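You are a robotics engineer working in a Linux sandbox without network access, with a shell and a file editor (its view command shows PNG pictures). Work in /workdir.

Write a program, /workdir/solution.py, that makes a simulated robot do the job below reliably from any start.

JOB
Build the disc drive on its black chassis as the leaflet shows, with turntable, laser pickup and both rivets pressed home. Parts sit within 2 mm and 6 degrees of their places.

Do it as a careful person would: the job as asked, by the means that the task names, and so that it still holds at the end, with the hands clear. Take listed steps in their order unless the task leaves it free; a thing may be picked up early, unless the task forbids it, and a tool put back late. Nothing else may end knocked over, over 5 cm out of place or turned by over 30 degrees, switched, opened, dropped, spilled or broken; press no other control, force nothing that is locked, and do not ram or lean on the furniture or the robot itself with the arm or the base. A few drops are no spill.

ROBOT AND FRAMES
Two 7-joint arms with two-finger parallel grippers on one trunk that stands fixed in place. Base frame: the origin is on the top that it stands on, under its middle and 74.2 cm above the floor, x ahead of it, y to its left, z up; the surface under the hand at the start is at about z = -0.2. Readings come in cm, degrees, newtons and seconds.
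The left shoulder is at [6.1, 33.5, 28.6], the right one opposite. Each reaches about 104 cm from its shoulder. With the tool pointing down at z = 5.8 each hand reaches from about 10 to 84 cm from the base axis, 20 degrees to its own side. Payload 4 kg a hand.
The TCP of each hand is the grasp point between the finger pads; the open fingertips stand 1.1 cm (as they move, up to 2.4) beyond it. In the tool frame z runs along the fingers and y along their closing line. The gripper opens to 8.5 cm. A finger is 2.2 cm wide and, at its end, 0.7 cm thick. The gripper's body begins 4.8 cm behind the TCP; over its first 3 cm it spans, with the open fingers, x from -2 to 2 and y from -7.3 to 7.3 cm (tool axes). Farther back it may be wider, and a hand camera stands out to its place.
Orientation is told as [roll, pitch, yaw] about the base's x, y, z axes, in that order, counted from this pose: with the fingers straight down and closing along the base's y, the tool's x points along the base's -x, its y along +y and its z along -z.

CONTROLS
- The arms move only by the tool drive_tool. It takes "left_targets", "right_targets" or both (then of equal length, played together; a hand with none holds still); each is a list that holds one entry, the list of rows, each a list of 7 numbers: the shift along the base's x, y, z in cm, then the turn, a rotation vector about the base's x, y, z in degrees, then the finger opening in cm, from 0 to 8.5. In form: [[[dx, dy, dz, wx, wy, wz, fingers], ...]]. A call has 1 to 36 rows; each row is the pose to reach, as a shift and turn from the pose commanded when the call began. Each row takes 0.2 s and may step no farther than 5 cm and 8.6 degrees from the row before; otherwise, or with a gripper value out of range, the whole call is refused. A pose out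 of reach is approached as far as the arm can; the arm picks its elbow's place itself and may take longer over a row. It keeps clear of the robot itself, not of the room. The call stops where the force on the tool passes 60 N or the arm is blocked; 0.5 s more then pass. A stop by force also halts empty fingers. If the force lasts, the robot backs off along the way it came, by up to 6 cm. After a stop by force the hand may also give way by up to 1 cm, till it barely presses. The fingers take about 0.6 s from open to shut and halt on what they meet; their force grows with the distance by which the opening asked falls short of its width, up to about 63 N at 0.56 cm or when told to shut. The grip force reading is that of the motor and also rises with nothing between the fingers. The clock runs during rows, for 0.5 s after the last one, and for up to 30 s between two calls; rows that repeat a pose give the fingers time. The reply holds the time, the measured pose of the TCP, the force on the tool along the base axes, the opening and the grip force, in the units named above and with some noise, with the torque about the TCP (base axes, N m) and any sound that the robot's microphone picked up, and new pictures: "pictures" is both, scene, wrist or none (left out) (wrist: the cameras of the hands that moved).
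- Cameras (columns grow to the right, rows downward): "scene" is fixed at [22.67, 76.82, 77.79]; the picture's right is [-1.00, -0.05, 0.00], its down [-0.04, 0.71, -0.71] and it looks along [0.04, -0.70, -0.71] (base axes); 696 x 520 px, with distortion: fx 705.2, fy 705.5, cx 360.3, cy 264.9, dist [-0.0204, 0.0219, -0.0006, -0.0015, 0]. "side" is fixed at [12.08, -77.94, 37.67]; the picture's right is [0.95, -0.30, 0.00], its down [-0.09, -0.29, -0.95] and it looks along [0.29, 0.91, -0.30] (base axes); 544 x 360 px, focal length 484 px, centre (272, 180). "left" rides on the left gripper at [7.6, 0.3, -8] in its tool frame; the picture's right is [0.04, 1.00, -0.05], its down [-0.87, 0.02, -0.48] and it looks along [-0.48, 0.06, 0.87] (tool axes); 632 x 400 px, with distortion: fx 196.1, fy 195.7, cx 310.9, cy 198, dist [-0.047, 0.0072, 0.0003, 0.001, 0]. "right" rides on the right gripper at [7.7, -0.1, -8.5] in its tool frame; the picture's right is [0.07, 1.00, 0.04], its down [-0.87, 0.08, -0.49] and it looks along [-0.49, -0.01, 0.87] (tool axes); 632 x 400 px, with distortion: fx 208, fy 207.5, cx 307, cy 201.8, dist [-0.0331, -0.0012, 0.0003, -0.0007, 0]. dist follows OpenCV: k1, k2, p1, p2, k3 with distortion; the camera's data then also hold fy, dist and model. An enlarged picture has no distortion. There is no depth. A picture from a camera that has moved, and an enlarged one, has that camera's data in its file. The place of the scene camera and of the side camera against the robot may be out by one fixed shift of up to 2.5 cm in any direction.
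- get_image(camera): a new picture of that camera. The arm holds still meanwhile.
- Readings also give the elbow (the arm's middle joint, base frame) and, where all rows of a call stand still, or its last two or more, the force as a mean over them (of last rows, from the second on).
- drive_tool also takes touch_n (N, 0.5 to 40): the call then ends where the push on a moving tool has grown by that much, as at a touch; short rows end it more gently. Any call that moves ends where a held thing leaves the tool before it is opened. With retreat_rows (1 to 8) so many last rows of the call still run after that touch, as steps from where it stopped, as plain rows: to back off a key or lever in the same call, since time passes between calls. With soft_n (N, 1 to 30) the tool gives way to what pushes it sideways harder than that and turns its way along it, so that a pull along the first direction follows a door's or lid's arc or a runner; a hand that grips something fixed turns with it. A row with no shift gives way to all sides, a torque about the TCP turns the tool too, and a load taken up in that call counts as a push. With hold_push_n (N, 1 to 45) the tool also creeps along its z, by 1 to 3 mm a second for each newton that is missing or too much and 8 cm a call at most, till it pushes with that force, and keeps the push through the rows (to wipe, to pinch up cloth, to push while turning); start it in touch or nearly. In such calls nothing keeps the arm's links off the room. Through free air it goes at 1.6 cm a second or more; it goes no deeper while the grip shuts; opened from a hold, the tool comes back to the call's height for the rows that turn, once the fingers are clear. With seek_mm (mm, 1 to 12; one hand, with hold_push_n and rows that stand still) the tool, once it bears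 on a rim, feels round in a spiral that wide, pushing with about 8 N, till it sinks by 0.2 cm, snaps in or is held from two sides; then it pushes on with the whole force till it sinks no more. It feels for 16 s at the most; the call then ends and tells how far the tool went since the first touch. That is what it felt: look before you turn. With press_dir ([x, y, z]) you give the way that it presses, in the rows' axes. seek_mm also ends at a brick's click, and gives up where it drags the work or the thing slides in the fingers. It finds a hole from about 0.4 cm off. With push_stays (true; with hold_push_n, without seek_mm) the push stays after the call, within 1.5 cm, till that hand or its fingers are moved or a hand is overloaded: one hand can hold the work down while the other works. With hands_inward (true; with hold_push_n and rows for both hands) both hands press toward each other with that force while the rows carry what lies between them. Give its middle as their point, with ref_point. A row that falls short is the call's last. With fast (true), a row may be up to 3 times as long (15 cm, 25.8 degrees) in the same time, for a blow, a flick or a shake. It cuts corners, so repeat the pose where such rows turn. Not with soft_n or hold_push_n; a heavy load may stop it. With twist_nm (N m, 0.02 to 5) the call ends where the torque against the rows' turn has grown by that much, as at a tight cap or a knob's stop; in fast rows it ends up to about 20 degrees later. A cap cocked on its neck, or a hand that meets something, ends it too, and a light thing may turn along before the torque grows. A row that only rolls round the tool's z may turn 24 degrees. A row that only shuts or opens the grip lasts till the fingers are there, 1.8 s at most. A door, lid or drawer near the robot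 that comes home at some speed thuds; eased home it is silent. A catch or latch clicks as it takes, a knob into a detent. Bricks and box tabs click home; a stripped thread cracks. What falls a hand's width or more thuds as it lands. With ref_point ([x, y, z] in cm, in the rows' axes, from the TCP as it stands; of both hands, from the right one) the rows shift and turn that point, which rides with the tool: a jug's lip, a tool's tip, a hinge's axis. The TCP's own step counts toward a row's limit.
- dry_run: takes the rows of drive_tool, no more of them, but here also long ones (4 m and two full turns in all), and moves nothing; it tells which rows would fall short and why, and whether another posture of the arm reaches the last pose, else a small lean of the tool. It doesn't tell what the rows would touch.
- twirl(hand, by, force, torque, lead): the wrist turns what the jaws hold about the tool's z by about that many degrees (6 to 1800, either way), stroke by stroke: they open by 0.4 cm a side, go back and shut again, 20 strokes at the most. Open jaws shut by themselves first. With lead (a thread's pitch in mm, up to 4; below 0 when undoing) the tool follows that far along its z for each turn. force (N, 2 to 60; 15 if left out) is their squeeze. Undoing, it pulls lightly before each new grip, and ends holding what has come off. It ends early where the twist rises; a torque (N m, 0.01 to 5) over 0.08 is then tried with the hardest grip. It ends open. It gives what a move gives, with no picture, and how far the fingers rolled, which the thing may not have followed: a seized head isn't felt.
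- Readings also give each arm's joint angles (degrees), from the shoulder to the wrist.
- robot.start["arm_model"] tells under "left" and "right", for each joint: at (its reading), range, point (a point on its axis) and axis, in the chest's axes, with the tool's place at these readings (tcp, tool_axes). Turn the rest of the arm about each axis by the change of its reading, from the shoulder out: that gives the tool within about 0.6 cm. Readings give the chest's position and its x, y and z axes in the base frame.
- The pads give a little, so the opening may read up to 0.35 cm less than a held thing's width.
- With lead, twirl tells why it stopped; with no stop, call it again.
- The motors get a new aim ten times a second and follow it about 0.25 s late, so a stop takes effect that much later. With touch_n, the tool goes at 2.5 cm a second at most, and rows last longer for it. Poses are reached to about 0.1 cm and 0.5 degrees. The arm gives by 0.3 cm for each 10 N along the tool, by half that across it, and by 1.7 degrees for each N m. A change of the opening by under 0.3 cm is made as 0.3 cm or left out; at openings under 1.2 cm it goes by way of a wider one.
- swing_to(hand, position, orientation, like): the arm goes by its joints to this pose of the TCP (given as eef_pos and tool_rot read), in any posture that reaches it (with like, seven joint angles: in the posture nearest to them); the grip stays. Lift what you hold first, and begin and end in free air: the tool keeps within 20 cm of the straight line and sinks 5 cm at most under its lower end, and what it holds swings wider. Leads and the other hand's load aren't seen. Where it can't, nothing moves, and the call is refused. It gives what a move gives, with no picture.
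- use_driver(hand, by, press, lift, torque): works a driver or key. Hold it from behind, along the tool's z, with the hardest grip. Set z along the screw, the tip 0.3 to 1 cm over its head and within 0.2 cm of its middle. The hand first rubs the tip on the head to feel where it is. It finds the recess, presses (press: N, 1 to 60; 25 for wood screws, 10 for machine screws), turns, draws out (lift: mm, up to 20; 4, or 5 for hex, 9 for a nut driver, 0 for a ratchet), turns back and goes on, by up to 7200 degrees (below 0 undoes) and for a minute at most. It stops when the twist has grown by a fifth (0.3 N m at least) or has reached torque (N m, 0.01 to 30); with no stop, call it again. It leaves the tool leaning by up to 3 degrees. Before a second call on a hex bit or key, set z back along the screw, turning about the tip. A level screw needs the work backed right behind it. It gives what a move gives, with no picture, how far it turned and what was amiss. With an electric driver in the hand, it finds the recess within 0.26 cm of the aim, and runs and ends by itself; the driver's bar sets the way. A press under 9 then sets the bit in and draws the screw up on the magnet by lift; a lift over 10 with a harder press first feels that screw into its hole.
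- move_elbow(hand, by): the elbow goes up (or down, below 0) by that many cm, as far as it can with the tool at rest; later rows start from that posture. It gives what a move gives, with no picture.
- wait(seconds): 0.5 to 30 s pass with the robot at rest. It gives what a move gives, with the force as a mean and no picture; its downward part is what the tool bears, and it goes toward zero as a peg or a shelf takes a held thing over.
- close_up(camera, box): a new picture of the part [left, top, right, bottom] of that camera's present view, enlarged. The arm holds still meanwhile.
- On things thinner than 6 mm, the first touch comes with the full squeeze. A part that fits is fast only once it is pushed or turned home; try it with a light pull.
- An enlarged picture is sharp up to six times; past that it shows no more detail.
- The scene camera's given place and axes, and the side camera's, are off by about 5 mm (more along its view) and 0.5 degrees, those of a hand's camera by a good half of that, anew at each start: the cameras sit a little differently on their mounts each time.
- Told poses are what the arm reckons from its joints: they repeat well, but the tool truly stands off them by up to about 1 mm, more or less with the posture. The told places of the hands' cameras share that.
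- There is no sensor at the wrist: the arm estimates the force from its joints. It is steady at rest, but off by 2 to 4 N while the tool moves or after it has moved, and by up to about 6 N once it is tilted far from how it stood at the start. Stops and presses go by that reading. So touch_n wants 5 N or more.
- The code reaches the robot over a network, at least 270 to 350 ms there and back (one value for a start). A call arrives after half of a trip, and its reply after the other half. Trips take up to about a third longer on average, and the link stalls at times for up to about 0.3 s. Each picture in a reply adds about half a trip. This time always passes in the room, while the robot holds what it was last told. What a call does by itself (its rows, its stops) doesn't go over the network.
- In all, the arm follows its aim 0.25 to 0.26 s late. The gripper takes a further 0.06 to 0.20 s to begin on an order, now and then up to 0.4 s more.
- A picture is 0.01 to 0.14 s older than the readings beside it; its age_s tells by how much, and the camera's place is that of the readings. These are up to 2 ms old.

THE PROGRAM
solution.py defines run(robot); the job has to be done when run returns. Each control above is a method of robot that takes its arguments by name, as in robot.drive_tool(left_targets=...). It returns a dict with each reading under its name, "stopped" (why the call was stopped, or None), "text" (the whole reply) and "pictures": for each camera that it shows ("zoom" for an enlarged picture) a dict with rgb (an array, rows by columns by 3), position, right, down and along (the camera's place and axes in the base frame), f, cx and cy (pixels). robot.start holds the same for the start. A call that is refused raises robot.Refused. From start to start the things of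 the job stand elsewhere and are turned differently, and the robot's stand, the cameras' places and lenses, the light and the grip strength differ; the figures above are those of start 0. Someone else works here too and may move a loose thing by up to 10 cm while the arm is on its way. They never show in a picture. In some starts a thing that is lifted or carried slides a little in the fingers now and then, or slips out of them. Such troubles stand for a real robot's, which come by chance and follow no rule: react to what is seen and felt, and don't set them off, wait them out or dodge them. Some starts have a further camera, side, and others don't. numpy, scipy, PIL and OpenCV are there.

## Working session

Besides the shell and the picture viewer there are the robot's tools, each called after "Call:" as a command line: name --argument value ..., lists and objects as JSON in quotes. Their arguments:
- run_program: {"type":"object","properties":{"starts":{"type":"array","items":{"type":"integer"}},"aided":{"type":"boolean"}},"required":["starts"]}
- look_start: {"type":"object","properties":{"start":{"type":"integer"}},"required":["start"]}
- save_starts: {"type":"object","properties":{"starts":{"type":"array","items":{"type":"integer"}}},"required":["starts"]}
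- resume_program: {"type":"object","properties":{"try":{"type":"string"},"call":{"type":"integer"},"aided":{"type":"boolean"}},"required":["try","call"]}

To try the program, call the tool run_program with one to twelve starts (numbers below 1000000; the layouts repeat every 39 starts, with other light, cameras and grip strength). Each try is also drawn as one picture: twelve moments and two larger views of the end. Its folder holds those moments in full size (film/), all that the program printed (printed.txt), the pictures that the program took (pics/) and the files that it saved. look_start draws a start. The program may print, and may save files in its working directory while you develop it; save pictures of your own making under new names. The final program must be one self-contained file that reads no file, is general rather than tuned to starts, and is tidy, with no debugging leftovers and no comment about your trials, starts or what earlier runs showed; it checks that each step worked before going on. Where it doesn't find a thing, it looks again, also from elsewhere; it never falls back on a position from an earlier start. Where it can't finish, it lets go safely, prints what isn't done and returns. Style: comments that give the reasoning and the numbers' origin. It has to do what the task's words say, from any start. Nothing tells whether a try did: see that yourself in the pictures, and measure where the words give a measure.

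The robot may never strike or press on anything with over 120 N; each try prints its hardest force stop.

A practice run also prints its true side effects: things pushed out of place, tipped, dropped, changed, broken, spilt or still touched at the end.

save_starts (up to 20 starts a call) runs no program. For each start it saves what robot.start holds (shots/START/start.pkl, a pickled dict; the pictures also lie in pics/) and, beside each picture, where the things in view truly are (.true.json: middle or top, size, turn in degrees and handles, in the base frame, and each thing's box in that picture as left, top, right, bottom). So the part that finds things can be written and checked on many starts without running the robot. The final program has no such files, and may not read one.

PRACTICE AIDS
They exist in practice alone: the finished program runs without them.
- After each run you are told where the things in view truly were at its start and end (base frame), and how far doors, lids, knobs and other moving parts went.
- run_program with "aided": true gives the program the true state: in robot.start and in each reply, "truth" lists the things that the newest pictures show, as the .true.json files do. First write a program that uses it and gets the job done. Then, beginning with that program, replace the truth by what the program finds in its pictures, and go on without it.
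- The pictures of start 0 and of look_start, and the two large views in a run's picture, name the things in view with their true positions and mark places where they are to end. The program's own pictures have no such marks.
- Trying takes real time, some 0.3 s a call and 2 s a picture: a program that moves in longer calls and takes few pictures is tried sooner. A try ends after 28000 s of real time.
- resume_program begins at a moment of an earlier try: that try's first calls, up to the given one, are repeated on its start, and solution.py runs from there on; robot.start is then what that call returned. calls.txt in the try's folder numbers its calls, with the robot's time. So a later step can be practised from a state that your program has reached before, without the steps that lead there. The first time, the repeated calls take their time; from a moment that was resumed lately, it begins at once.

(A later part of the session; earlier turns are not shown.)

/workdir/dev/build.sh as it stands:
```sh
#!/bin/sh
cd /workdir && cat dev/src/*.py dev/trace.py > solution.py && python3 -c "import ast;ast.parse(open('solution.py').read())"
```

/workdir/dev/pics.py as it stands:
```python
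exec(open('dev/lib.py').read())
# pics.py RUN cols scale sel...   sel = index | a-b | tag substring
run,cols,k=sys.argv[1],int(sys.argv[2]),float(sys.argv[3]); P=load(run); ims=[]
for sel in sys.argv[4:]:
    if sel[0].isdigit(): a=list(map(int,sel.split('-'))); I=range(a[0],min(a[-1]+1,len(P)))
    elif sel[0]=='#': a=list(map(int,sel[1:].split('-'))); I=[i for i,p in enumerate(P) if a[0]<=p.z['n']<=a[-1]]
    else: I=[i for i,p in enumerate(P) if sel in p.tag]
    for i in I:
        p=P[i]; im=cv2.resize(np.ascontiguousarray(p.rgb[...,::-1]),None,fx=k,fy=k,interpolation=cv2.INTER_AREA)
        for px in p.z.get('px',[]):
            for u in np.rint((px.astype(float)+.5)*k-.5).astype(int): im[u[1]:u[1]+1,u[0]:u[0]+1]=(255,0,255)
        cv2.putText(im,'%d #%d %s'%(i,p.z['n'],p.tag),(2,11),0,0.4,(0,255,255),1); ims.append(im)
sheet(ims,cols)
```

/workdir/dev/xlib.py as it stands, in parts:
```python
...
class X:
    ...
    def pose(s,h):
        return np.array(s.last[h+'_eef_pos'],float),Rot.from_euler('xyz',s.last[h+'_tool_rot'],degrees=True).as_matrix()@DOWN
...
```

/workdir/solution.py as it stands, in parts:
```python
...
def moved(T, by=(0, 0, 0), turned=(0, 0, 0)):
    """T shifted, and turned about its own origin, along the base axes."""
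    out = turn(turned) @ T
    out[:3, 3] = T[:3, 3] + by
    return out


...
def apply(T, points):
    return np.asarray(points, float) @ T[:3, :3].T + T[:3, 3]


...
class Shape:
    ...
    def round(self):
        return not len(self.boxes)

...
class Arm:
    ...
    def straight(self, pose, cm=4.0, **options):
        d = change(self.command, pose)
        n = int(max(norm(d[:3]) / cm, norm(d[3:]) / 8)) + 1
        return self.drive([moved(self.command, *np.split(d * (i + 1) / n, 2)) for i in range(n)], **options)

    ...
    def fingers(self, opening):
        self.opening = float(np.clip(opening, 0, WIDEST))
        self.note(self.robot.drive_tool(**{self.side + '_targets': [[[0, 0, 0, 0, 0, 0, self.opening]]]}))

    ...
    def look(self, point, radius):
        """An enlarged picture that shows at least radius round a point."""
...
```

Call:
run_program --starts '[87,98,118,130,136,147,117,121,122,124,125,131]'

```text
start 87: the program ran to its end; ended at 1265 s after 688 calls; force stops 0; side effects: none; picture: runs/019_start87/film.png
truly, at the start (base frame, cm): rubber damper middle [27.8, 17.5, 1.3], turned -167.0 degrees; rubber damper middle [17.8, 11.6, 0.3], turned 72.0 degrees; rubber damper middle [17.3, 19.5, 0.3], turned -18.0 degrees; rubber damper middle [26.4, 24.5, 1.3], turned -150.0 degrees; motor frame middle [44.5, -19.6, 1.5], turned 74.0 degrees; large gear middle [39.5, 30.0, 1.1], turned 122.0 degrees; double gear middle [31.9, 21.6, 1.8], turned -86.0 degrees; belt pulley middle [46.7, 14.5, 1.7], turned -85.0 degrees; clamp bridge middle [27.2, -20.5, 1.1], turned 175.0 degrees; disc clamper middle [22.8, 13.7, 1.6], turned 6.0 degrees; laser pickup middle [21.5, -33.1, 0.8], turned -9.0 degrees; disc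 turntable middle [38.2, -26.6, 1.2], turned -180.0 degrees; push rivet middle [25.1, 1.5, 1.2], turned 53.0 degrees; push rivet middle [20.2, -24.1, 0.3], turned -112.0 degrees; drive chassis middle [35.9, -1.3, 3.6], turned -85.0 degrees; teal job board middle [34.9, -1.3, 1.0], turned -85.0 degrees
truly, at the end (base frame, cm): rubber damper middle [37.8, 0.7, 2.5], turned 127.0 degrees; rubber damper middle [33.7, 0.4, 2.5], turned 82.0 degrees; rubber damper middle [34.5, -8.9, 2.5], turned -11.0 degrees; rubber damper middle [38.5, -8.5, 2.5], turned -155.0 degrees; motor frame middle [36.1, -4.0, 4.1], turned -86.0 degrees; large gear middle [32.0, 4.7, 2.7], turned 134.0 degrees; double gear middle [35.0, 6.2, 3.0], turned -77.0 degrees; belt pulley middle [37.7, 5.2, 3.7], turned -96.0 degrees; clamp bridge middle [35.9, -1.2, 6.5], turned 95.0 degrees; disc clamper middle [35.9, -1.2, 6.7], turned -64.0 degrees; laser pickup middle [36.3, -5.6, 4.8], turned -85.0 degrees; disc turntable middle [35.9, -1.2, 4.8], turned 143.0 degrees; push rivet middle [41.1, -0.8, 6.3], turned 84.0 degrees; push rivet middle [19.6, -25.9, 0.3], turned 96.0 degrees; yellow signal lead middle [32.7, -69.2, -0.1]; yellow signal plug middle [46.7, -62.5, 0.2], turned 97.0 degrees
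Trying again: the front rivet isn't where it was.
Trying again: the left hand found no way to its goal.
Trying again: the front rivet isn't where it was.
Trying again: the fingers didn't get down to the front rivet.
Trying again: the fingers didn't get down to the front rivet.
Trying again: the fingers didn't get down to the front rivet.
Trying again: the fingers missed the front rivet.
Trying again: the left hand found no way to its goal.
Trying again: the left hand found no way to its goal.
Trying again: the left hand found no way to its goal.
Trying again: the left hand found no way to its goal.
Stopped: the front rivet couldn't be fitted.
Not done: front rivet.

start 98: the program ran to its end; ended at 1398 s after 748 calls; force stops 0; side effects: none; picture: runs/019_start98/film.png
truly, at the start (base frame, cm): rubber damper middle [30.6, 30.7, 0.6], turned 82.0 degrees; rubber damper middle [25.0, 18.9, 0.6], turned 127.0 degrees; rubber damper middle [27.2, 31.2, 0.6], turned 91.0 degrees; rubber damper middle [44.8, 27.8, 0.6], turned 157.0 degrees; motor frame middle [41.1, -17.4, 0.8], turned -88.0 degrees; large gear middle [48.6, 31.4, 0.9], turned -8.0 degrees; double gear middle [39.5, 22.2, 1.1], turned 79.0 degrees; belt pulley middle [47.9, 8.4, 1.0], turned -53.0 degrees; clamp bridge middle [21.0, -16.4, 0.5], turned 66.0 degrees; disc clamper middle [18.7, -26.3, 0.1], turned 99.0 degrees; laser pickup middle [33.2, -12.2, 0.7], turned 53.0 degrees; disc turntable middle [37.0, -26.9, -0.3], turned -61.0 degrees; push rivet middle [28.5, 18.0, 0.6], turned -24.0 degrees; push rivet middle [22.0, 5.8, 0.6], turned -85.0 degrees; disc drive leaflet middle [60.8, 3.2, 12.8], turned -91.0 degrees; drive chassis middle [34.8, 3.8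, 3.0], turned -91.0 degrees
truly, at the end (base frame, cm): rubber damper middle [36.8, 5.6, 1.8], turned 128.0 degrees; rubber damper middle [32.8, 5.7, 1.8], turned 124.0 degrees; rubber damper middle [32.6, -3.5, 1.8], turned 90.0 degrees; rubber damper middle [36.6, -3.7, 1.8], turned 125.0 degrees; motor frame middle [34.7, 1.0, 3.5], turned -92.0 degrees; large gear middle [31.5, 10.2, 2.1], turned -15.0 degrees; double gear middle [34.6, 11.3, 2.4], turned 82.0 degrees; belt pulley middle [37.3, 10.0, 3.1], turned -68.0 degrees; clamp bridge middle [34.8, 3.8, 5.9], turned 88.0 degrees; disc clamper middle [34.7, 3.9, 6.1], turned 131.0 degrees; laser pickup middle [34.6, -0.6, 4.2], turned -92.0 degrees; disc turntable middle [34.8, 3.9, 4.2], turned -19.0 degrees; push rivet middle [29.5, 4.0, 5.6], turned -171.0 degrees; push rivet middle [40.0, 3.7, 5.6], turned -117.0 degrees; yellow signal plug middle [39.4, -68.2, -0.4], turned 90.0 degrees; yellow signal plug middle [42.6, -68.0, -0.4], turned 53.0 degrees
Trying again: the rear blue damper doesn't go in.
Trying again: the front orange damper doesn't go in.
Trying again: the left hand found no way to its goal.
Trying again: the rear rivet didn't stay in its seat.
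Trying again: the rear rivet didn't stay in its seat.
Trying again: the rear rivet doesn't go in.
Trying again: the fingers can't get at the front rivet.
Trying again: the fingers can't get at the front rivet.
Trying again: the front rivet didn't stay in its seat.
The drive is built.

start 118: the program ran to its end; ended at 850 s after 444 calls; force stops 0; side effects: none; picture: runs/019_start118/film.png
truly, at the start (base frame, cm): rubber damper middle [50.5, 14.6, -0.3], turned -47.0 degrees; rubber damper middle [19.8, 22.3, -0.3], turned -6.0 degrees; rubber damper middle [27.0, 10.7, 0.6], turned 13.0 degrees; rubber damper middle [25.5, 18.9, 0.6], turned -8.0 degrees; motor frame middle [37.4, -27.6, 0.8], turned 138.0 degrees; large gear middle [46.6, 16.7, 0.8], turned -18.0 degrees; double gear middle [32.9, 11.5, 1.1], turned -55.0 degrees; belt pulley middle [42.7, 5.7, 1.0], turned 135.0 degrees; clamp bridge middle [22.8, -27.4, 0.5], turned -177.0 degrees; disc clamper middle [19.0, 6.2, 0.5], turned 33.0 degrees; laser pickup middle [15.1, -38.4, -0.2], turned 54.0 degrees; disc turntable middle [27.6, -28.2, 0.6], turned 103.0 degrees; push rivet middle [16.3, -20.5, -0.3], turned -141.0 degrees; push rivet middle [37.2, 16.7, 0.6], turned -174.0 degrees; disc drive leaflet middle [59.4, -13.0, 11.5], turned -90.0 degrees; drive chassis middle [33.9, -9.1, 2.8], turned -94.0 degrees
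truly, at the end (base frame, cm): rubber damper middle [35.9, -7.5, 1.7], turned 128.0 degrees; rubber damper middle [32.2, -7.3, 1.7], turned -3.0 degrees; rubber damper middle [35.3, -16.2, 1.7], turned 16.0 degrees; rubber damper middle [31.5, -16.0, 1.7], turned -20.0 degrees; motor frame middle [33.7, -11.7, 3.3], turned -94.0 degrees; large gear middle [31.1, -3.0, 2.0], turned -24.0 degrees; double gear middle [34.1, -2.1, 2.2], turned -52.0 degrees; belt pulley middle [36.5, -3.4, 2.9], turned 106.0 degrees; clamp bridge middle [33.9, -9.1, 5.6], turned -94.0 degrees; disc clamper middle [33.8, -9.1, 5.7], turned 93.0 degrees; laser pickup middle [33.6, -13.2, 3.9], turned -94.0 degrees; disc turntable middle [33.9, -9.1, 4.0], turned 89.0 degrees; push rivet middle [29.0, -8.8, 5.3], turned 113.0 degrees; push rivet middle [38.8, -9.5, 5.4], turned 110.0 degrees; small disc player middle [51.5, -66.6, 2.4], turned -94.0 degrees; white signal plug middle [35.9, -69.7, -0.4], turned 89.0 degrees
The drive is built.

start 130: the program ran to its end; ended at 792 s after 416 calls; force stops 0; side effects: none; picture: runs/019_start130/film.png
truly, at the start (base frame, cm): rubber damper middle [24.9, 9.0, 1.5], turned 37.0 degrees; rubber damper middle [24.2, 20.6, 0.6], turned -174.0 degrees; rubber damper middle [48.8, 22.5, 0.6], turned -121.0 degrees; rubber damper middle [44.1, 22.5, 0.6], turned 11.0 degrees; motor frame middle [38.8, -27.4, 1.7], turned -104.0 degrees; large gear middle [18.6, 22.0, 0.9], turned 107.0 degrees; double gear middle [44.7, 0.8, 1.9], turned 159.0 degrees; belt pulley middle [31.0, 9.9, 1.8], turned 170.0 degrees; clamp bridge middle [23.7, -27.8, 1.3], turned -179.0 degrees; disc clamper middle [29.7, -26.6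, 1.7], turned 96.0 degrees; laser pickup middle [17.7, -37.8, 0.6], turned 156.0 degrees; disc turntable middle [16.7, -8.5, 0.6], turned -24.0 degrees; push rivet middle [16.8, -19.1, 0.6], turned -26.0 degrees; push rivet middle [21.6, 5.9, 1.4], turned -111.0 degrees; disc drive leaflet middle [60.0, -8.3, 13.7], turned -90.0 degrees; drive chassis middle [33.8, -8.4, 3.6], turned -90.0 degrees
truly, at the end (base frame, cm): rubber damper middle [32.0, -6.7, 2.6], turned -9.0 degrees; rubber damper middle [35.7, -6.7, 2.6], turned -100.0 degrees; rubber damper middle [35.7, -15.3, 2.6], turned -115.0 degrees; rubber damper middle [32.0, -15.4, 2.6], turned 9.0 degrees; motor frame middle [33.9, -11.1, 4.1], turned -90.0 degrees; large gear middle [30.7, -2.6, 2.8], turned 111.0 degrees; double gear middle [33.5, -1.5, 3.1], turned 168.0 degrees; belt pulley middle [36.0, -2.6, 3.8], turned 170.0 degrees; clamp bridge middle [33.8, -8.4, 6.4], turned -90.0 degrees; disc clamper middle [33.8, -8.4, 6.5], turned 119.0 degrees; laser pickup middle [33.9, -12.6, 4.8], turned -89.0 degrees; disc turntable middle [33.9, -8.4, 4.8], turned -30.0 degrees; push rivet middle [29.0, -8.4, 6.1], turned -170.0 degrees; push rivet middle [38.7, -8.4, 6.1], turned 93.0 degrees; white signal plug middle [38.5, -63.5, 0.5], turned 51.0 degrees; white signal plug middle [41.9, -65.2, 0.5], turned 98.0 degrees
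The drive is built.

start 136: the program ran to its end; ended at 1048 s after 592 calls; force stops 0; side effects: none; picture: runs/019_start136/film.png
truly, at the start (base frame, cm): rubber damper middle [32.7, 2.8, 1.1], turned -10.0 degrees; rubber damper middle [29.3, 16.6, 0.3], turned -53.0 degrees; rubber damper middle [37.7, 16.6, 0.3], turned 22.0 degrees; rubber damper middle [22.7, 9.4, 1.1], turned -165.0 degrees; motor frame middle [41.4, -32.1, 1.3], turned 24.0 degrees; large gear middle [38.6, 10.8, 1.4], turned 103.0 degrees; double gear middle [45.9, -17.8, 1.6], turned -13.0 degrees; belt pulley middle [42.8, 0.1, 1.5], turned -98.0 degrees; clamp bridge middle [24.1, -33.4, 1.0], turned 3.0 degrees; disc clamper middle [21.1, -18.8, 1.4], turned 131.0 degrees; laser pickup middle [32.7, -29.6, 1.2], turned -62.0 degrees; disc turntable middle [28.5, -42.5, 0.7], turned 159.0 degrees; push rivet middle [18.4, -12.6, 0.2], turned -70.0 degrees; push rivet middle [16.5, 2.0, 0.2], turned 89.0 degrees; disc drive leaflet middle [60.8, -14.0, 13.3], turned -91.0 degrees; green signal plug middle [38.9, -58.6, 0.2], turned 87.0 degrees
truly, at the end (base frame, cm): rubber damper middle [32.9, -12.0, 2.3], turned -17.0 degrees; rubber damper middle [36.8, -12.0, 2.3], turned 34.0 degrees; rubber damper middle [36.7, -20.9, 2.3], turned 22.0 degrees; rubber damper middle [32.8, -20.9, 2.3], turned -165.0 degrees; motor frame middle [34.8, -16.4, 3.8], turned -91.0 degrees; large gear middle [31.6, -7.7, 2.5], turned 117.0 degrees; double gear middle [34.5, -6.6, 2.8], turned -14.0 degrees; belt pulley middle [37.1, -7.7, 3.5], turned -95.0 degrees; clamp bridge middle [34.8, -13.7, 6.2], turned 89.0 degrees; disc clamper middle [34.8,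 -13.7, 6.4], turned 39.0 degrees; laser pickup middle [34.8, -17.9, 4.5], turned -91.0 degrees; disc turntable middle [34.8, -13.7, 4.6], turned -117.0 degrees; push rivet middle [39.8, -13.8, 5.9], turned 102.0 degrees; push rivet middle [29.8, -13.7, 5.9], turned -3.0 degrees; white signal plug middle [38.1, -66.9, 0.2], turned 77.0 degrees; green signal plug middle [42.5, -65.2, 0.2], turned 83.0 degrees
Trying again: the rear rivet didn't stay in its seat.
Trying again: the rear rivet doesn't show between the fingers.
Trying again: the front rivet didn't stay in its seat.
Trying again: the front rivet didn't stay in its seat.
Trying again: the front rivet doesn't show between the fingers.
The drive is built.

start 147: the program ran to its end; ended at 928 s after 511 calls; force stops 0; side effects: none; picture: runs/019_start147/film.png
truly, at the start (base frame, cm): rubber damper middle [32.2, 27.9, 1.4], turned -180.0 degrees; rubber damper middle [27.4, 19.6, 1.4], turned -16.0 degrees; rubber damper middle [14.5, 32.0, 0.6], turned 12.0 degrees; rubber damper middle [23.8, 31.5, 0.7], turned -174.0 degrees; motor frame middle [42.8, -13.5, 1.6], turned 63.0 degrees; large gear middle [41.3, 34.4, 1.2], turned 27.0 degrees; double gear middle [45.5, -2.4, 1.9], turned 68.0 degrees; belt pulley middle [41.8, 27.3, 1.8], turned 150.0 degrees; clamp bridge middle [27.2, -15.4, 1.3], turned 170.0 degrees; disc clamper middle [25.2, -4.4, 1.7], turned 17.0 degrees; laser pickup middle [19.4, -18.7, 0.6], turned 50.0 degrees; disc turntable middle [33.9, -27.0, 0.5], turned -175.0 degrees; push rivet middle [22.5, 0.3, 1.4], turned 152.0 degrees; push rivet middle [20.9, 15.6, 1.4], turned 132.0 degrees; drive chassis middle [34.5, 3.6, 3.6], turned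 -84.0 degrees; teal job board middle [33.5, 3.5, 1.1], turned -84.0 degrees
truly, at the end (base frame, cm): rubber damper middle [36.2, 5.5, 2.6], turned -178.0 degrees; rubber damper middle [32.4, 5.2, 2.6], turned 7.0 degrees; rubber damper middle [37.1, -3.2, 2.6], turned 13.0 degrees; rubber damper middle [33.3, -3.6, 2.6], turned -73.0 degrees; motor frame middle [34.8, 0.9, 4.1], turned -84.0 degrees; large gear middle [30.6, 9.2, 2.8], turned 25.0 degrees; double gear middle [33.4, 10.6, 3.1], turned 73.0 degrees; belt pulley middle [36.0, 9.7, 3.8], turned 154.0 degrees; clamp bridge middle [34.5, 3.6, 6.5], turned 96.0 degrees; disc clamper middle [34.5, 3.6, 6.6], turned 92.0 degrees; laser pickup middle [34.9, -0.6, 4.8], turned -84.0 degrees; disc turntable middle [34.5, 3.6, 4.8], turned 163.0 degrees; push rivet middle [29.5, 3.1, 6.2], turned -168.0 degrees; push rivet middle [39.4, 4.1, 6.2], turned -121.0 degrees; yellow signal plug middle [44.3, -64.3, 0.5], turned 60.0 degrees; yellow signal lead middle [33.3, -63.5, 0.2]
Trying again: the front rivet isn't where it was.
The drive is built.

start 117: the program ran to its end; ended at 754 s after 412 calls; force stops 0; side effects: none; picture: runs/019_start117/film.png
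truly, at the start (base frame, cm): rubber damper middle [20.7, 20.9, 1.5], turned 179.0 degrees; rubber damper middle [25.7, 31.8, 1.5], turned -30.0 degrees; rubber damper middle [18.3, 30.4, 1.5], turned 94.0 degrees; rubber damper middle [27.1, 28.9, 1.5], turned -1.0 degrees; motor frame middle [42.1, -16.7, 1.7], turned 55.0 degrees; large gear middle [41.5, 33.5, 1.8], turned -75.0 degrees; double gear middle [46.0, -2.2, 2.0], turned -60.0 degrees; belt pulley middle [30.7, -13.2, 1.9], turned -170.0 degrees; clamp bridge middle [24.0, -14.7, 1.3], turned -172.0 degrees; disc clamper middle [31.2, 27.2, 1.8], turned 114.0 degrees; laser pickup middle [22.2, 2.5, 1.5], turned -2.0 degrees; disc turntable middle [25.8, -26.9, 1.4], turned -98.0 degrees; push rivet middle [22.9, 27.0, 1.4], turned 33.0 degrees; push rivet middle [16.3, 5.1, 1.4], turned -78.0 degrees; drive chassis middle [33.7, 4.3, 4.0], turned -84.0 degrees; disc drive leaflet middle [59.5, 7.0, 13.2], turned -84.0 degrees
truly, at the end (base frame, cm): rubber damper middle [31.4, 6.0, 2.8], turned 85.0 degrees; rubber damper middle [35.7, 6.4, 2.8], turned 49.0 degrees; rubber damper middle [32.4, -3.9, 2.8], turned 97.0 degrees; rubber damper middle [36.7, -3.4, 2.8], turned 1.0 degrees; motor frame middle [34.1, 1.3, 4.5], turned -84.0 degrees; large gear middle [29.4, 10.5, 3.1], turned -74.0 degrees; double gear middle [32.6, 12.1, 3.3], turned -77.0 degrees; belt pulley middle [35.5, 11.2, 4.1], turned -173.0 degrees; clamp bridge middle [33.8, 4.3, 7.1], turned -84.0 degrees; disc clamper middle [33.7, 4.3, 7.3], turned 161.0 degrees; laser pickup middle [34.2, -0.5, 5.3], turned -84.0 degrees; disc turntable middle [33.8, 4.2, 5.3], turned -92.0 degrees; push rivet middle [39.3, 4.8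, 6.8], turned 112.0 degrees; push rivet middle [28.2, 3.7, 6.8], turned 171.0 degrees; yellow signal lead middle [36.1, -68.9, 0.0]; yellow signal plug middle [45.1, -61.2, 0.3], turned 101.0 degrees
The drive is built.

start 121: the program ran to its end; ended at 858 s after 469 calls; force stops 0; side effects: none; picture: runs/019_start121/film.png
truly, at the start (base frame, cm): rubber damper middle [15.5, 27.2, 0.0], turned 150.0 degrees; rubber damper middle [17.8, 17.6, 0.8], turned 46.0 degrees; rubber damper middle [27.1, 22.7, 0.8], turned -90.0 degrees; rubber damper middle [26.5, 16.2, 0.8], turned -124.0 degrees; motor frame middle [42.3, -19.3, 1.0], turned -86.0 degrees; large gear middle [38.7, 21.1, 1.1], turned 139.0 degrees; double gear middle [39.2, 15.2, 1.3], turned 78.0 degrees; belt pulley middle [32.5, 19.0, 1.2], turned 20.0 degrees; clamp bridge middle [22.0, -18.4, 0.7], turned 179.0 degrees; disc clamper middle [20.4, -2.5, 1.1], turned 26.0 degrees; laser pickup middle [33.1, -15.3, 0.9], turned 108.0 degrees; disc turntable middle [29.8, -21.6, 0.8], turned 174.0 degrees; push rivet middle [20.9, -10.8, 0.8], turned -127.0 degrees; push rivet middle [17.9, 22.1, 0.8], turned -18.0 degrees; drive chassis middle [32.5, -0.3, 3.0], turned -88.0 degrees; teal job board middle [31.5, -0.3, 0.6], turned -88.0 degrees
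truly, at the end (base frame, cm): rubber damper middle [34.3, 1.4, 2.0], turned 1.0 degrees; rubber damper middle [30.6, 1.3, 2.0], turned -3.0 degrees; rubber damper middle [34.5, -7.2, 2.0], turned -93.0 degrees; rubber damper middle [30.8, -7.3, 2.0], turned -123.0 degrees; motor frame middle [32.6, -2.9, 3.5], turned -89.0 degrees; large gear middle [29.1, 5.4, 2.2], turned 143.0 degrees; double gear middle [32.0, 6.6, 2.4], turned 88.0 degrees; belt pulley middle [34.5, 5.6, 3.1], turned 14.0 degrees; clamp bridge middle [32.5, -0.3, 5.8], turned 92.0 degrees; disc clamper middle [32.5, -0.3, 5.9], turned 96.0 degrees; laser pickup middle [32.6, -4.4, 4.2], turned -89.0 degrees; disc turntable middle [32.5, -0.3, 4.2], turned 156.0 degrees; push rivet middle [27.6, -0.4, 5.5], turned -142.0 degrees; push rivet middle [37.4, -0.2, 5.5], turned -7.0 degrees; yellow signal plug middle [41.6, -64.4, -0.1], turned 116.0 degrees; white signal plug middle [35.2, -58.9, -0.1], turned 95.0 degrees
Trying again: the rear orange damper isn't where it was.
Trying again: the front orange damper doesn't go in.
Trying again: the right hand stopped on its way: stopped in row 21 (right hand): the held thing left the tool; the commanded pose is now the measured one.
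The drive is built.

start 122: the program ran to its end; ended at 2889 s after 1470 calls; force stops 0; side effects: none; picture: runs/019_start122/film.png
truly, at the start (base frame, cm): rubber damper middle [21.3, 16.1, 0.9], turned 12.0 degrees; rubber damper middle [29.1, 20.2, 0.9], turned -173.0 degrees; rubber damper middle [25.5, 15.2, 0.9], turned 67.0 degrees; rubber damper middle [32.2, 25.8, 0.0], turned -141.0 degrees; motor frame middle [35.0, -24.7, 1.1], turned -108.0 degrees; large gear middle [44.1, 21.4, 1.1], turned -73.0 degrees; double gear middle [41.0, 16.9, 1.4], turned 175.0 degrees; belt pulley middle [17.3, -5.9, 1.3], turned 85.0 degrees; clamp bridge middle [20.0, -20.5, 0.7], turned 176.0 degrees; disc clamper middle [41.2, 8.9, 1.2], turned -106.0 degrees; laser pickup middle [25.2, -27.6, 0.9], turned 178.0 degrees; disc turntable middle [28.8, -33.8, 0.0], turned 150.0 degrees; push rivet middle [29.9, 12.8, 0.8], turned 174.0 degrees; push rivet middle [12.9, -16.4, 0.4], turned 73.0 degrees; drive chassis middle [30.5, -3.1, 3.1], turned -94.0 degrees; disc drive leaflet middle [55.5, -9.3, 12.2], turned -93.0 degrees
truly, at the end (base frame, cm): rubber damper middle [28.7, -1.2, 2.0], turned 98.0 degrees; rubber damper middle [32.5, -1.5, 2.0], turned -109.0 degrees; rubber damper middle [28.1, -10.0, 2.0], turned 59.0 degrees; rubber damper middle [31.9, -10.3, 2.0], turned -140.0 degrees; motor frame middle [30.3, -5.8, 3.5], turned -94.0 degrees; large gear middle [27.7, 3.0, 2.3], turned -66.0 degrees; double gear middle [30.7, 3.9, 2.5], turned 176.0 degrees; belt pulley middle [33.1, 2.6, 3.2], turned 87.0 degrees; clamp bridge middle [30.5, -3.1, 5.9], turned -94.0 degrees; disc clamper middle [30.5, -3.1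, 6.0], turned -30.0 degrees; laser pickup middle [30.2, -7.3, 4.2], turned -94.0 degrees; disc turntable middle [30.5, -3.1, 4.3], turned 113.0 degrees; push rivet middle [35.4, -3.4, 5.6], turned 38.0 degrees; push rivet middle [26.1, -1.8, 6.3], turned 175.0 degrees; small disc player middle [48.5, -59.0, 2.7], turned -94.0 degrees; yellow signal plug middle [33.0, -67.1, -0.1], turned 131.0 degrees
Trying again: the rear rivet didn't stay in its seat.
Trying again: the rear rivet didn't stay in its seat.
Trying again: the rear rivet didn't stay in its seat.
Trying again: the rear rivet doesn't come to lie handily.
Trying again: the rear rivet doesn't come to lie handily.
Trying again: the rear rivet doesn't come to lie handily.
Trying again: the rear rivet doesn't come to lie handily.
Trying again: the rear rivet doesn't come to lie handily.
Trying again: the rear rivet didn't stay in its seat.
Trying again: the rear rivet didn't stay in its seat.
Trying again: the front rivet didn't stay in its seat.
Trying again: the front rivet didn't stay in its seat.
Trying again: the front rivet didn't stay in its seat.
Trying again: the front rivet didn't stay in its seat.
Trying again: the front rivet doesn't come to lie handily.
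Trying again: the front rivet didn't stay in its seat.
Trying again: the front rivet didn't stay in its seat.
Trying again: the front rivet didn't stay in its seat.
Trying again: the front rivet isn't where it was.
Trying again: the front rivet didn't stay in its seat.
Trying again: the front rivet didn't stay in its seat.
Stopped: the front rivet couldn't be fitted.
Not done: front rivet.

start 124: the program ran to its end; ended at 779 s after 474 calls; force stops 0; side effects: none; picture: runs/019_start124/film.png
truly, at the start (base frame, cm): rubber damper middle [31.9, 32.7, 1.6], turned -25.0 degrees; rubber damper middle [25.5, -4.1, 1.6], turned 94.0 degrees; rubber damper middle [20.4, 5.3, 1.6], turned 175.0 degrees; rubber damper middle [46.2, 26.2, 1.6], turned 122.0 degrees; motor frame middle [41.4, -17.5, 1.8], turned 149.0 degrees; large gear middle [44.6, 31.4, 1.9], turned -93.0 degrees; double gear middle [48.4, 18.1, 2.1], turned 14.0 degrees; belt pulley middle [38.4, 27.0, 2.0], turned -158.0 degrees; clamp bridge middle [22.6, -18.1, 1.4], turned -90.0 degrees; disc clamper middle [25.1, -25.6, 1.9], turned -35.0 degrees; laser pickup middle [33.9, -12.2, 1.6], turned 92.0 degrees; disc turntable middle [18.5, -26.1, 1.5], turned 124.0 degrees; push rivet middle [33.6, 18.5, 1.5], turned -26.0 degrees; push rivet middle [26.6, 9.1, 1.5], turned -84.0 degrees; disc drive leaflet middle [63.2, 1.0, 14.2], turned -95.0 degrees; drive chassis middle [36.2, 2.3, 4.0], turned -96.0 degrees
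truly, at the end (base frame, cm): rubber damper middle [38.4, 3.9, 2.9], turned -66.0 degrees; rubber damper middle [34.2, 4.3, 2.9], turned 104.0 degrees; rubber damper middle [33.3, -5.3, 2.9], turned 178.0 degrees; rubber damper middle [37.5, -5.7, 2.9], turned 120.0 degrees; motor frame middle [35.9, -0.7, 4.5], turned -95.0 degrees; large gear middle [33.3, 9.1, 3.1], turned -89.0 degrees; double gear middle [36.6, 10.0, 3.4], turned 38.0 degrees; belt pulley middle [39.2, 8.5, 4.2], turned 174.0 degrees; clamp bridge middle [36.2, 2.3, 7.1], turned -96.0 degrees; disc clamper middle [36.2, 2.3, 7.3], turned -39.0 degrees; laser pickup middle [35.7, -2.4, 5.3], turned -95.0 degrees; disc turntable middle [36.1, 2.2, 5.3], turned 110.0 degrees; push rivet middle [41.6, 1.7, 6.8], turned 109.0 degrees; push rivet middle [30.7, 2.8, 6.8], turned -31.0 degrees; yellow signal plug middle [38.1, -64.6, 0.5], turned 135.0 degrees; white signal plug middle [31.4, -59.9, 0.5], turned 33.0 degrees
Trying again: the front rivet didn't stay in its seat.
The drive is built.

start 125: the program ran to its end; ended at 791 s after 434 calls; force stops 0; side effects: none; picture: runs/019_start125/film.png
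truly, at the start (base frame, cm): rubber damper middle [30.4, 26.1, 1.2], turned -9.0 degrees; rubber damper middle [23.6, 25.9, 1.2], turned 155.0 degrees; rubber damper middle [19.7, 26.1, 1.2], turned -20.0 degrees; rubber damper middle [27.6, 22.4, 1.2], turned 12.0 degrees; motor frame middle [46.1, -19.8, 1.4], turned 117.0 degrees; large gear middle [28.4, 13.3, 1.4], turned 126.0 degrees; double gear middle [22.7, -9.0, 1.7], turned -159.0 degrees; belt pulley middle [38.5, 15.2, 1.6], turned -151.0 degrees; clamp bridge middle [27.3, -22.2, 1.0], turned -172.0 degrees; disc clamper middle [45.8, 5.8, 1.5], turned 68.0 degrees; laser pickup middle [33.9, -20.6, 1.2], turned -169.0 degrees; disc turntable middle [36.5, -32.6, 0.8], turned 129.0 degrees; push rivet middle [46.2, 28.7, 1.1], turned -34.0 degrees; push rivet middle [13.9, 18.5, 0.7], turned 177.0 degrees; disc drive leaflet middle [63.7, -12.9, 13.7], turned -85.0 degrees; drive chassis middle [35.7, -1.7, 3.5], turned -85.0 degrees
truly, at the end (base frame, cm): rubber damper middle [37.6, 0.4, 2.4], turned 7.0 degrees; rubber damper middle [33.5, 0.0, 2.4], turned 82.0 degrees; rubber damper middle [34.3, -9.5, 2.4], turned -16.0 degrees; rubber damper middle [38.5, -9.2, 2.4], turned 12.0 degrees; motor frame middle [36.0, -4.6, 4.1], turned -85.0 degrees; large gear middle [31.6, 4.4, 2.7], turned 130.0 degrees; double gear middle [34.7, 5.9, 2.9], turned -155.0 degrees; belt pulley middle [37.6, 4.9, 3.7], turned -153.0 degrees; clamp bridge middle [35.7, -1.7, 6.6], turned -85.0 degrees; disc clamper middle [35.7, -1.7, 6.8], turned 6.0 degrees; laser pickup middle [36.2, -6.3, 4.8], turned -85.0 degrees; disc turntable middle [35.7, -1.7, 4.9], turned 154.0 degrees; push rivet middle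 [41.1, -1.2, 6.3], turned -144.0 degrees; push rivet middle [30.4, -2.2, 6.3], turned -68.0 degrees; yellow signal lead middle [34.6, -64.9, -0.2]; white signal plug middle [43.2, -59.9, 0.1], turned 66.0 degrees
Trying again: the large gear isn't where it was.
The drive is built.

start 131: the program ran to its end; ended at 813 s after 456 calls; force stops 0; side effects: none; picture: runs/019_start131/film.png
truly, at the start (base frame, cm): rubber damper middle [19.6, 20.4, 0.8], turned -47.0 degrees; rubber damper middle [19.7, 23.0, 0.8], turned -20.0 degrees; rubber damper middle [27.3, 9.7, 0.8], turned -18.0 degrees; rubber damper middle [36.5, 21.6, 0.8], turned 10.0 degrees; motor frame middle [36.7, -25.7, 1.0], turned -168.0 degrees; large gear middle [46.6, 22.1, 1.0], turned 94.0 degrees; double gear middle [41.4, 14.5, 1.3], turned 173.0 degrees; belt pulley middle [33.4, 15.2, 1.2], turned -149.0 degrees; clamp bridge middle [15.7, -21.4, 0.6], turned 177.0 degrees; disc clamper middle [25.9, -22.3, 1.1], turned 45.0 degrees; laser pickup middle [32.0, -34.3, 0.8], turned 101.0 degrees; disc turntable middle [25.5, -30.6, 0.7], turned -126.0 degrees; push rivet middle [22.7, 10.1, 0.7], turned -23.0 degrees; push rivet middle [22.4, 14.3, 0.7], turned -81.0 degrees; disc drive leaflet middle [57.2, -10.0, 11.9], turned -96.0 degrees; drive chassis middle [31.6, -4.9, 3.2], turned -97.0 degrees
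truly, at the end (base frame, cm): rubber damper middle [29.7, -2.8, 2.0], turned -21.0 degrees; rubber damper middle [33.9, -3.2, 2.0], turned 30.0 degrees; rubber damper middle [28.6, -12.3, 2.0], turned -11.0 degrees; rubber damper middle [32.7, -12.7, 2.0], turned 9.0 degrees; motor frame middle [31.3, -7.7, 3.7], turned -97.0 degrees; large gear middle [28.8, 2.0, 2.3], turned 89.0 degrees; double gear middle [32.1, 2.8, 2.5], turned -160.0 degrees; belt pulley middle [34.7, 1.2, 3.3], turned -175.0 degrees; clamp bridge middle [31.6, -4.9, 6.2], turned -97.0 degrees; disc clamper middle [31.6, -4.9, 6.4], turned 4.0 degrees; laser pickup middle [31.1, -9.4, 4.4], turned -98.0 degrees; disc turntable middle [31.6, -4.9, 4.5], turned -146.0 degrees; push rivet middle [37.0, -5.5, 5.9], turned -110.0 degrees; push rivet middle [26.2, -4.3, 5.9], turned 91.0 degrees; small disc player middle [47.2, -61.6, 2.4], turned -97.0 degrees; white signal plug middle [27.7, -68.2, -0.4], turned 73.0 degrees
Trying again: the rear rivet didn't stay in its seat.
The drive is built.
```

```bash
cd /workdir; cat > dev/riv <<'E'
#!/bin/sh
# riv BATCH : rivet digest
for r in /workdir/runs/$1*; do echo "$(basename $r | cut -c10-): $(/workdir/dev/lg $(basename $r) | awk '/^  #/{n=$1} /^==/{d=($0~/rivet/); if(d)printf "| %s%s ",substr($2,1,1),$NF} d&&/^plan/{printf "%s%s%d/%d ",($2=="True"?"I":"S"),substr($4,1,1),$5,$6} d&&/^nudge/{printf "N "} d&&/^down/{printf "d%s ",$4} d&&/^load/{printf "F%s,%s,%s ",$2,$3,$4} d&&/^sought/{printf "seek "} d&&/^behold/{printf "b%s/%s ",$2,$7} d&&/heard/{printf "H "} d&&/^TROUBLE/{printf "T%s ",n}' | cut -c1-${2:-600})"; done
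E
chmod +x dev/riv; dev/riv 019
```

```text
117: | r0 Ir16/71 d0.61 F[-1.7,-1.6,4.7] b0.66/0.49 H b0.65/0.04 | f0 Sr0/6 Ir49/41 d0.94 F[-0.3,-1.6,5] b0.71/1.2 b0.61/1.11 H b0.53/-0.24 
118: | r0 Ir9/77 d0.44 F[1.1,-2.2,6.3] b0.73/0.28 H b0.55/0.1 | f0 Sr21/6 Ir9/77 d0.63 F[1.5,-2.7,3.2] b0.68/0.6 H b0.63/0.01 
121: | r0 Ir34/65 T#391 | r1 Sr17/0 Ir10/77 d0.61 F[0.7,-1.6,2.4] b0.64/0.54 H b0.63/0.11 | f0 Il16/72 d0.56 F[-0.4,3.3,3.8] b0.7/0.42 H b0.67/-0.04 
122: | r0 Ir16/78 d0.92 d0.84 F[1.2,-0.5,7.1] b0/0 b0.29/-0.88 b0/-1.09 T#358 | r1 Sr15/0 Ir11/78 d0.89 F[-1.1,1,7.1] b0.23/0.52 b0.19/-0.9 b0.09/-0.08 T#402 | r2 Sl60/0 Ir11/77 d0.89 F[-1.5,-0.6,6.3] b0.23/0.38 b0.12/-0.01 b0.14/-0.13 T#491 | r3 Sr0/30 Sr0/30 Sr0/30 Sr0/30 T#555 | r4 Sr0/30 Sr0/30 Sr0/30 Sr0/30 T#617 | r5 Sr0/30 Sr0/30 Sl24/6 Sl54/6 T#717 | r6 Sr11/12 Sr12/12 Sr12/12 Sl5/6 T#786 | r7 Sl6/6 Sl0/0 Sl6/6 Sl0/0 T#849 | r8 Ir12/78 d0.87 F[0.6,0.7,8.4] b0.25/0.19 b0.1/0.14 b0.11/0.48 T#916 | r9 Sr0/0 Ir12/78 d0.9 F[-1,-0.5,7.1] b0.45/0.26 b0.4/-0.3 b0.14/0.15 T#960 | r10 Il27/0 d1.11 d0
124: | r0 Ir15/72 d1.35 d0.86 F[0.5,-1.8,5] b0.67/0.7 H b0.68/0.12 | f0 Sr6/6 Ir21/66 d1.21 d1.03 F[-0.2,-1,7.8] b0.56/0.91 b0.22/1.84 b0.42/0.83 b0.41/0.9 T#439 | f1 Ir0/0 d0.63 F[0.3,-0.5,5.3] b0.7/0.51 H b0.59/-0.14 
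125: | r0 Il24/72 d1.56 d0.8 F[1,-1.7,3.5] b0.72/0.69 H b0.71/-0.11 | f0 Sr48/12 Ir11/77 d0.51 F[0,0.2,3.4] b0.68/0.49 H b0.65/-0.18 
130: | r0 Ir14/77 d0.84 F[-0.3,-0.8,4.5] b0.48/0.79 H b0.63/0.04 | f0 Il15/72 d0.89 F[-0.7,1.1,8.3] b0.69/0.73 H b0.66/0.01 
131: | r0 Sl6/6 Il51/36 d0.99 F[-1.7,0.5,7.9] b0.23/-0.17 b0.12/-0.41 b0.11/0.01 T#373 | r1 Il19/18 d0.62 F[-1.3,5.5,9.1] b0.65/0.54 H b0.67/-0.09 | f0 Ir12/71 d1.18 d1.15 d1.16 seek F[1.6,0.8,1.5] b0.55/0.39 H b0.7/-0.05 
136: | r0 Ir13/77 d0.78 F[-1.4,-0.2,7.1] b0.2/-0.12 b0.13/-0.21 b0.21/0.36 T#367 | r1 Ir65/24 T#383 | r2 Ir15/71 d0.79 F[-0.6,-1.4,7.7] b0.67/0.75 H b0.67/-0.03 | f0 Il15/72 d0.93 F[1.3,0.8,6.9] b0.15/-0.71 b0.14/-0.72 b0.07/0.06 T#466 | f1 Sl1/0 Il21/66 d0.86 F[1.9,2.8,5.5] b0.62/0.68 b0.1/0.07 b0.04/-0.63 b0.13/0.05 T#522 | f2 Sl0/0 T#543 | f3 Il11/77 d1.05 d0.98 d0.98 seek F[-2.3,-0.6,4] b0.68/0.37 H b0.66/-0.01 
147: | r0 Sr8/6 Il10/78 d0.76 F[-1,0.2,8.7] b0.58/0.56 H b0.71/0 | f0 Ir19/71 T#465 | f1 Ir17/71 d1.19 d0.82 F[-1.8,-2.1,5.7] b0.47/1.13 b0.72/0.76 H b0.71/-0.02 
87: | r0 Sr15/0 Ir13/77 d0.95 F[-0.4,-1.6,6.6] b0.68/0.99 H b0.69/-0.05 | f0 Il46/41 T#396 | f1 Sl6/6 T#413 | f2 Sr27/12 T#487 | f3 Sr17/18 T#502 | f4 Sr23/6 T#517 | f5 Sr18/18 T#536 | f6 Il46/41 T#567 | f7 Sl7/6 T#582 | f8 Sl4/6 T#657 | f9 Sl9/12 T#671 | f10 Sl3/6 T#685 
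98: | r0 Il9/78 d0.82 F[-2,1,10.1] b0.16/1.08 b0.15/0.37 b0.18/0.49 T#459 | r1 Il24/72 d0.9 F[0,0.5,1.3] b0.19/1.08 b0.26/-0.87 b0.15/-0.16 T#485 | r2 Sl9/6 Il18/65 d1.08 d1.06 d1.03 seek T#574 | r3 Il16/71 d0.81 F[-1.7,0.7,4.6] b0/0 b0.6/0.83 H b0.61/-0.22 | f0 T#617 | f1 T#622 | f2 Sl15/0 Ir15/71 d0.88 F[0,-0.1,5.4] b0/-0.18 b0.2/0.11 b0.15/0.46 T#706 | f3 Ir54/35 d0.96 F[0.5,-0.9,7.5] b0.66/1.01 H b0.67/0.02 
```

```bash
cd /workdir && f(){ dev/lg $1 | awk -v a=$2 -v b=$3 '/^  #/{n=substr($1,2)+0} n>=a&&n<=b' | grep -av '^grounded' | sed 's/ q \[[^]]*\]//; s/ [0-9]*\/[0-9]*s / /' | cut -c1-190; }; f 019_start136 353 362; echo; f 019_start122 392 398; echo; f 019_start117 352 362 | tail -9; python3 dev/pics.py 019_start136 3 0.8 '#354-367'
```

```text
  #353 r drive 3  [17.87 1.83 4.69] [-0.1 -13.1 179] F [0.4 -0.4 -1.3] w 1.24 29.1  
  #354 r drive 17  [37.16 -9.66 11.51] [20.8 67.9 131.8] F [0.6 0.1 2.8] w 1.24 29.1  
  #355 r move_ 1 {'by': 6.585466596823565} [37.19 -9.65 11.45] [21 67.8 132.1] F [0 1.8 2.6] w 1.24 28.9  
  #356 r drive 5  [39.02 -11.8 9.3] [0.4 78 111.1] F [0.1 -0.6 1.5] w 1.24 29.6  
in hand 0.64 0.69 22.76 [0 0 0 -0.01 0 0]
in hand 0.64 0.67 21.65 [0 0 0 0 0 0]
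in hand 0.69 0.75 28.83 [0.02 -0.05 -0.01 -1.24 -0.47 0]
chassis 0.61 138.98 [0.08 -0.14 0.06 0.01 -0.04 0.29]
  #359 r drive 1  [39.07 -11.83 8.86] [0.7 78 111.4] F [0.1 0.4 2.5] w 1.24 29.2  
  #360 r drive 7 {'touch_n': 14} [39.07 -11.86 8.11] [0.4 78.2 111.1] F [-1.3 0.2 9.6] w 1.24 29.5  
down [0.01 -0.07 0.78 -0.12 0 0.06] entry 1.26 lift 0.63
load [-1.4 -0.2 7.1]
  #361 r drive 1  [39.06 -11.86 8.11] [0.2 78.2 110.9] F [1 -0.5 7] w 1.24 29  
  #362 r drive 1  [39.01 -11.83 8.02] [0.2 78.2 110.9] F [0.6 0.7 3.8] w 2.24 0  

  #393 r drive 2  [34.59 -1.59 8.62] [1.4 78 114.4] F [-3.3 1 0.4] w 1.22 21.6  
  #394 r drive 7 {'touch_n': 14} [34.63 -1.61 7.96] [0.2 78.5 113.1] F [-4.4 2 7.5] w 1.22 21.7  
down [0.06 0.01 0.89 -0.26 -0.17 -0.13] entry 1.24 lift 0.52
load [-1.1 1 7.1]
  #395 r drive 1  [34.62 -1.61 7.96] [-0.3 78.6 112.7] F [-2.5 2.4 6.8] w 1.22 22  
  #396 r drive 1  [34.6 -1.62 8.02] [-0.8 78.8 112.2] F [-3.3 1.3 0.5] w 2.24 0  
  #397 r drive 3  [34.5 -1.66 11.2] [-1.4 78.3 111.7] F [-3 0.8 -0.8] w 2.24 0.1  
behold 0.23 0.33 -9.25 [0 0 0.52 -0.4 -2.66 0.02]

inspect 0.61 0.8 40.88
  #358 r drive 12  [16.03 2.49 12.74] [0.1 -0.1 -120.1] F [-1.9 2.9 0.1] w 8.53 0.1  
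  #359 r move_ 1 {'by': 2.3873964521561675} [16.03 2.48 12.74] [0.1 -0.1 -120.2] F [-1.4 2.3 0.3] w 8.53 0  
inspect 0.49 0.61 15.17
lies [16.24 5.15 1.17] 96.37 0.68
plan False 6.93 right 0.37 6 0
  #361 r drive 1  [16.03 2.48 12.73] [0.1 -0.1 -120.3] F [-1.3 2.4 0.3] w 2.44 0.1  
  #362 r drive 6  [16.91 5.34 5.42] [0.2 -0.8 -167.9] F [-0.6 -0.2 0.7] w 2.44 0  
before grip 0.56 0.66 25.49 [-0.07 -0.06 0.07 0.01 -0.04 -0.19]
```

View /workdir/view/m.png

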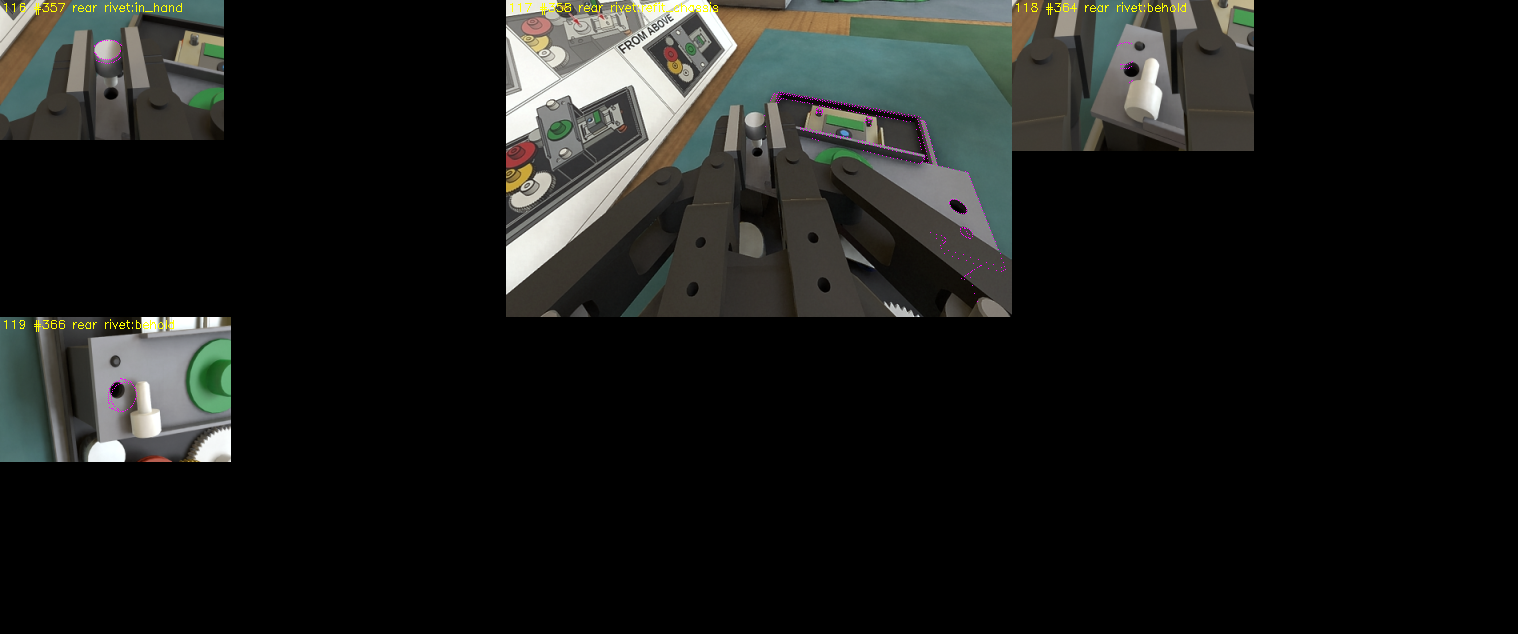

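```bash
cd /workdir && cat > dev/x_look.py <<'E'


def run(robot):
    import cv2
    side='right' if robot.start['right_eef_pos'][2]<robot.start['left_eef_pos'][2] else 'left'
    arm=Arm(robot,side); arm.opening=arm.width-0.4; ims=[]
    def shot():
        p=arm.look(apply(arm.pose,(0,0,2)),2.5); ims.append(cv2.resize(p.rgb[...,::-1],(632,400),interpolation=cv2.INTER_CUBIC)); print(arm.pose[:3,3].round(2),arm.force,arm.width,arm.grip)
    shot(); arm.fingers(arm.width+1); shot(); arm.straight(moved(arm.pose,1*Z),1); shot()
    cv2.imwrite('x.png',np.hstack(ims))
E
sh dev/build.sh; cat dev/x_look.py >> solution.py
```

```text
(no output)
```

Call:
resume_program --try "019_start136" --call 360

```text
start 136: the program ran to its end; ended at 621 s after 6 calls; force stops 0; side effects: the hand isn't clear of drive clamper; picture: runs/020_start136/film.png
truly, at the start (base frame, cm): rubber damper middle [32.7, 2.8, 1.1], turned -10.0 degrees; rubber damper middle [29.3, 16.6, 0.3], turned -53.0 degrees; rubber damper middle [37.7, 16.6, 0.3], turned 22.0 degrees; rubber damper middle [22.7, 9.4, 1.1], turned -165.0 degrees; motor frame middle [41.4, -32.1, 1.3], turned 24.0 degrees; large gear middle [38.6, 10.8, 1.4], turned 103.0 degrees; double gear middle [45.9, -17.8, 1.6], turned -13.0 degrees; belt pulley middle [42.8, 0.1, 1.5], turned -98.0 degrees; clamp bridge middle [24.1, -33.4, 1.0], turned 3.0 degrees; disc clamper middle [21.1, -18.8, 1.4], turned 131.0 degrees; laser pickup middle [32.7, -29.6, 1.2], turned -62.0 degrees; disc turntable middle [28.5, -42.5, 0.7], turned 159.0 degrees; push rivet middle [18.4, -12.6, 0.2], turned -70.0 degrees; push rivet middle [16.5, 2.0, 0.2], turned 89.0 degrees; disc drive leaflet middle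 [60.8, -14.0, 13.3], turned -91.0 degrees; green signal plug middle [38.9, -58.6, 0.2], turned 87.0 degrees
truly, at the end (base frame, cm): rubber damper middle [32.9, -12.0, 2.3], turned -17.0 degrees; rubber damper middle [36.7, -12.0, 2.3], turned 34.0 degrees; rubber damper middle [36.7, -20.9, 2.3], turned 22.0 degrees; rubber damper middle [32.8, -20.8, 2.3], turned -165.0 degrees; motor frame middle [34.8, -16.4, 3.8], turned -91.0 degrees; large gear middle [31.6, -7.7, 2.5], turned 117.0 degrees; double gear middle [34.5, -6.6, 2.8], turned -14.0 degrees; belt pulley middle [37.0, -7.7, 3.5], turned -95.0 degrees; clamp bridge middle [34.7, -13.7, 6.2], turned 90.0 degrees; disc clamper middle [34.8, -13.7, 6.4], turned 46.0 degrees; laser pickup middle [34.7, -17.9, 4.5], turned -91.0 degrees; disc turntable middle [34.8, -13.7, 4.6], turned -117.0 degrees; push rivet middle [18.4, -12.6, 0.2], turned -70.0 degrees; push rivet middle [39.7, -12.6, 6.7], turned -2.0 degrees; drive chassis middle [34.8, -13.7, 3.4], turned -91.0 degrees; teal job board middle [33.8, -13.7, 0.9], turned -91.0 degrees
[ 39.06 -11.83   8.11] [-1.3  0.2  9.6] 1.24 29.6
[ 39.06 -11.83   8.1 ] [-0.6  0.1  4.3] 2.24 0.0
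[ 39.07 -11.8    8.85] [-0.5  0.7  2.3] 2.24 0.3
```

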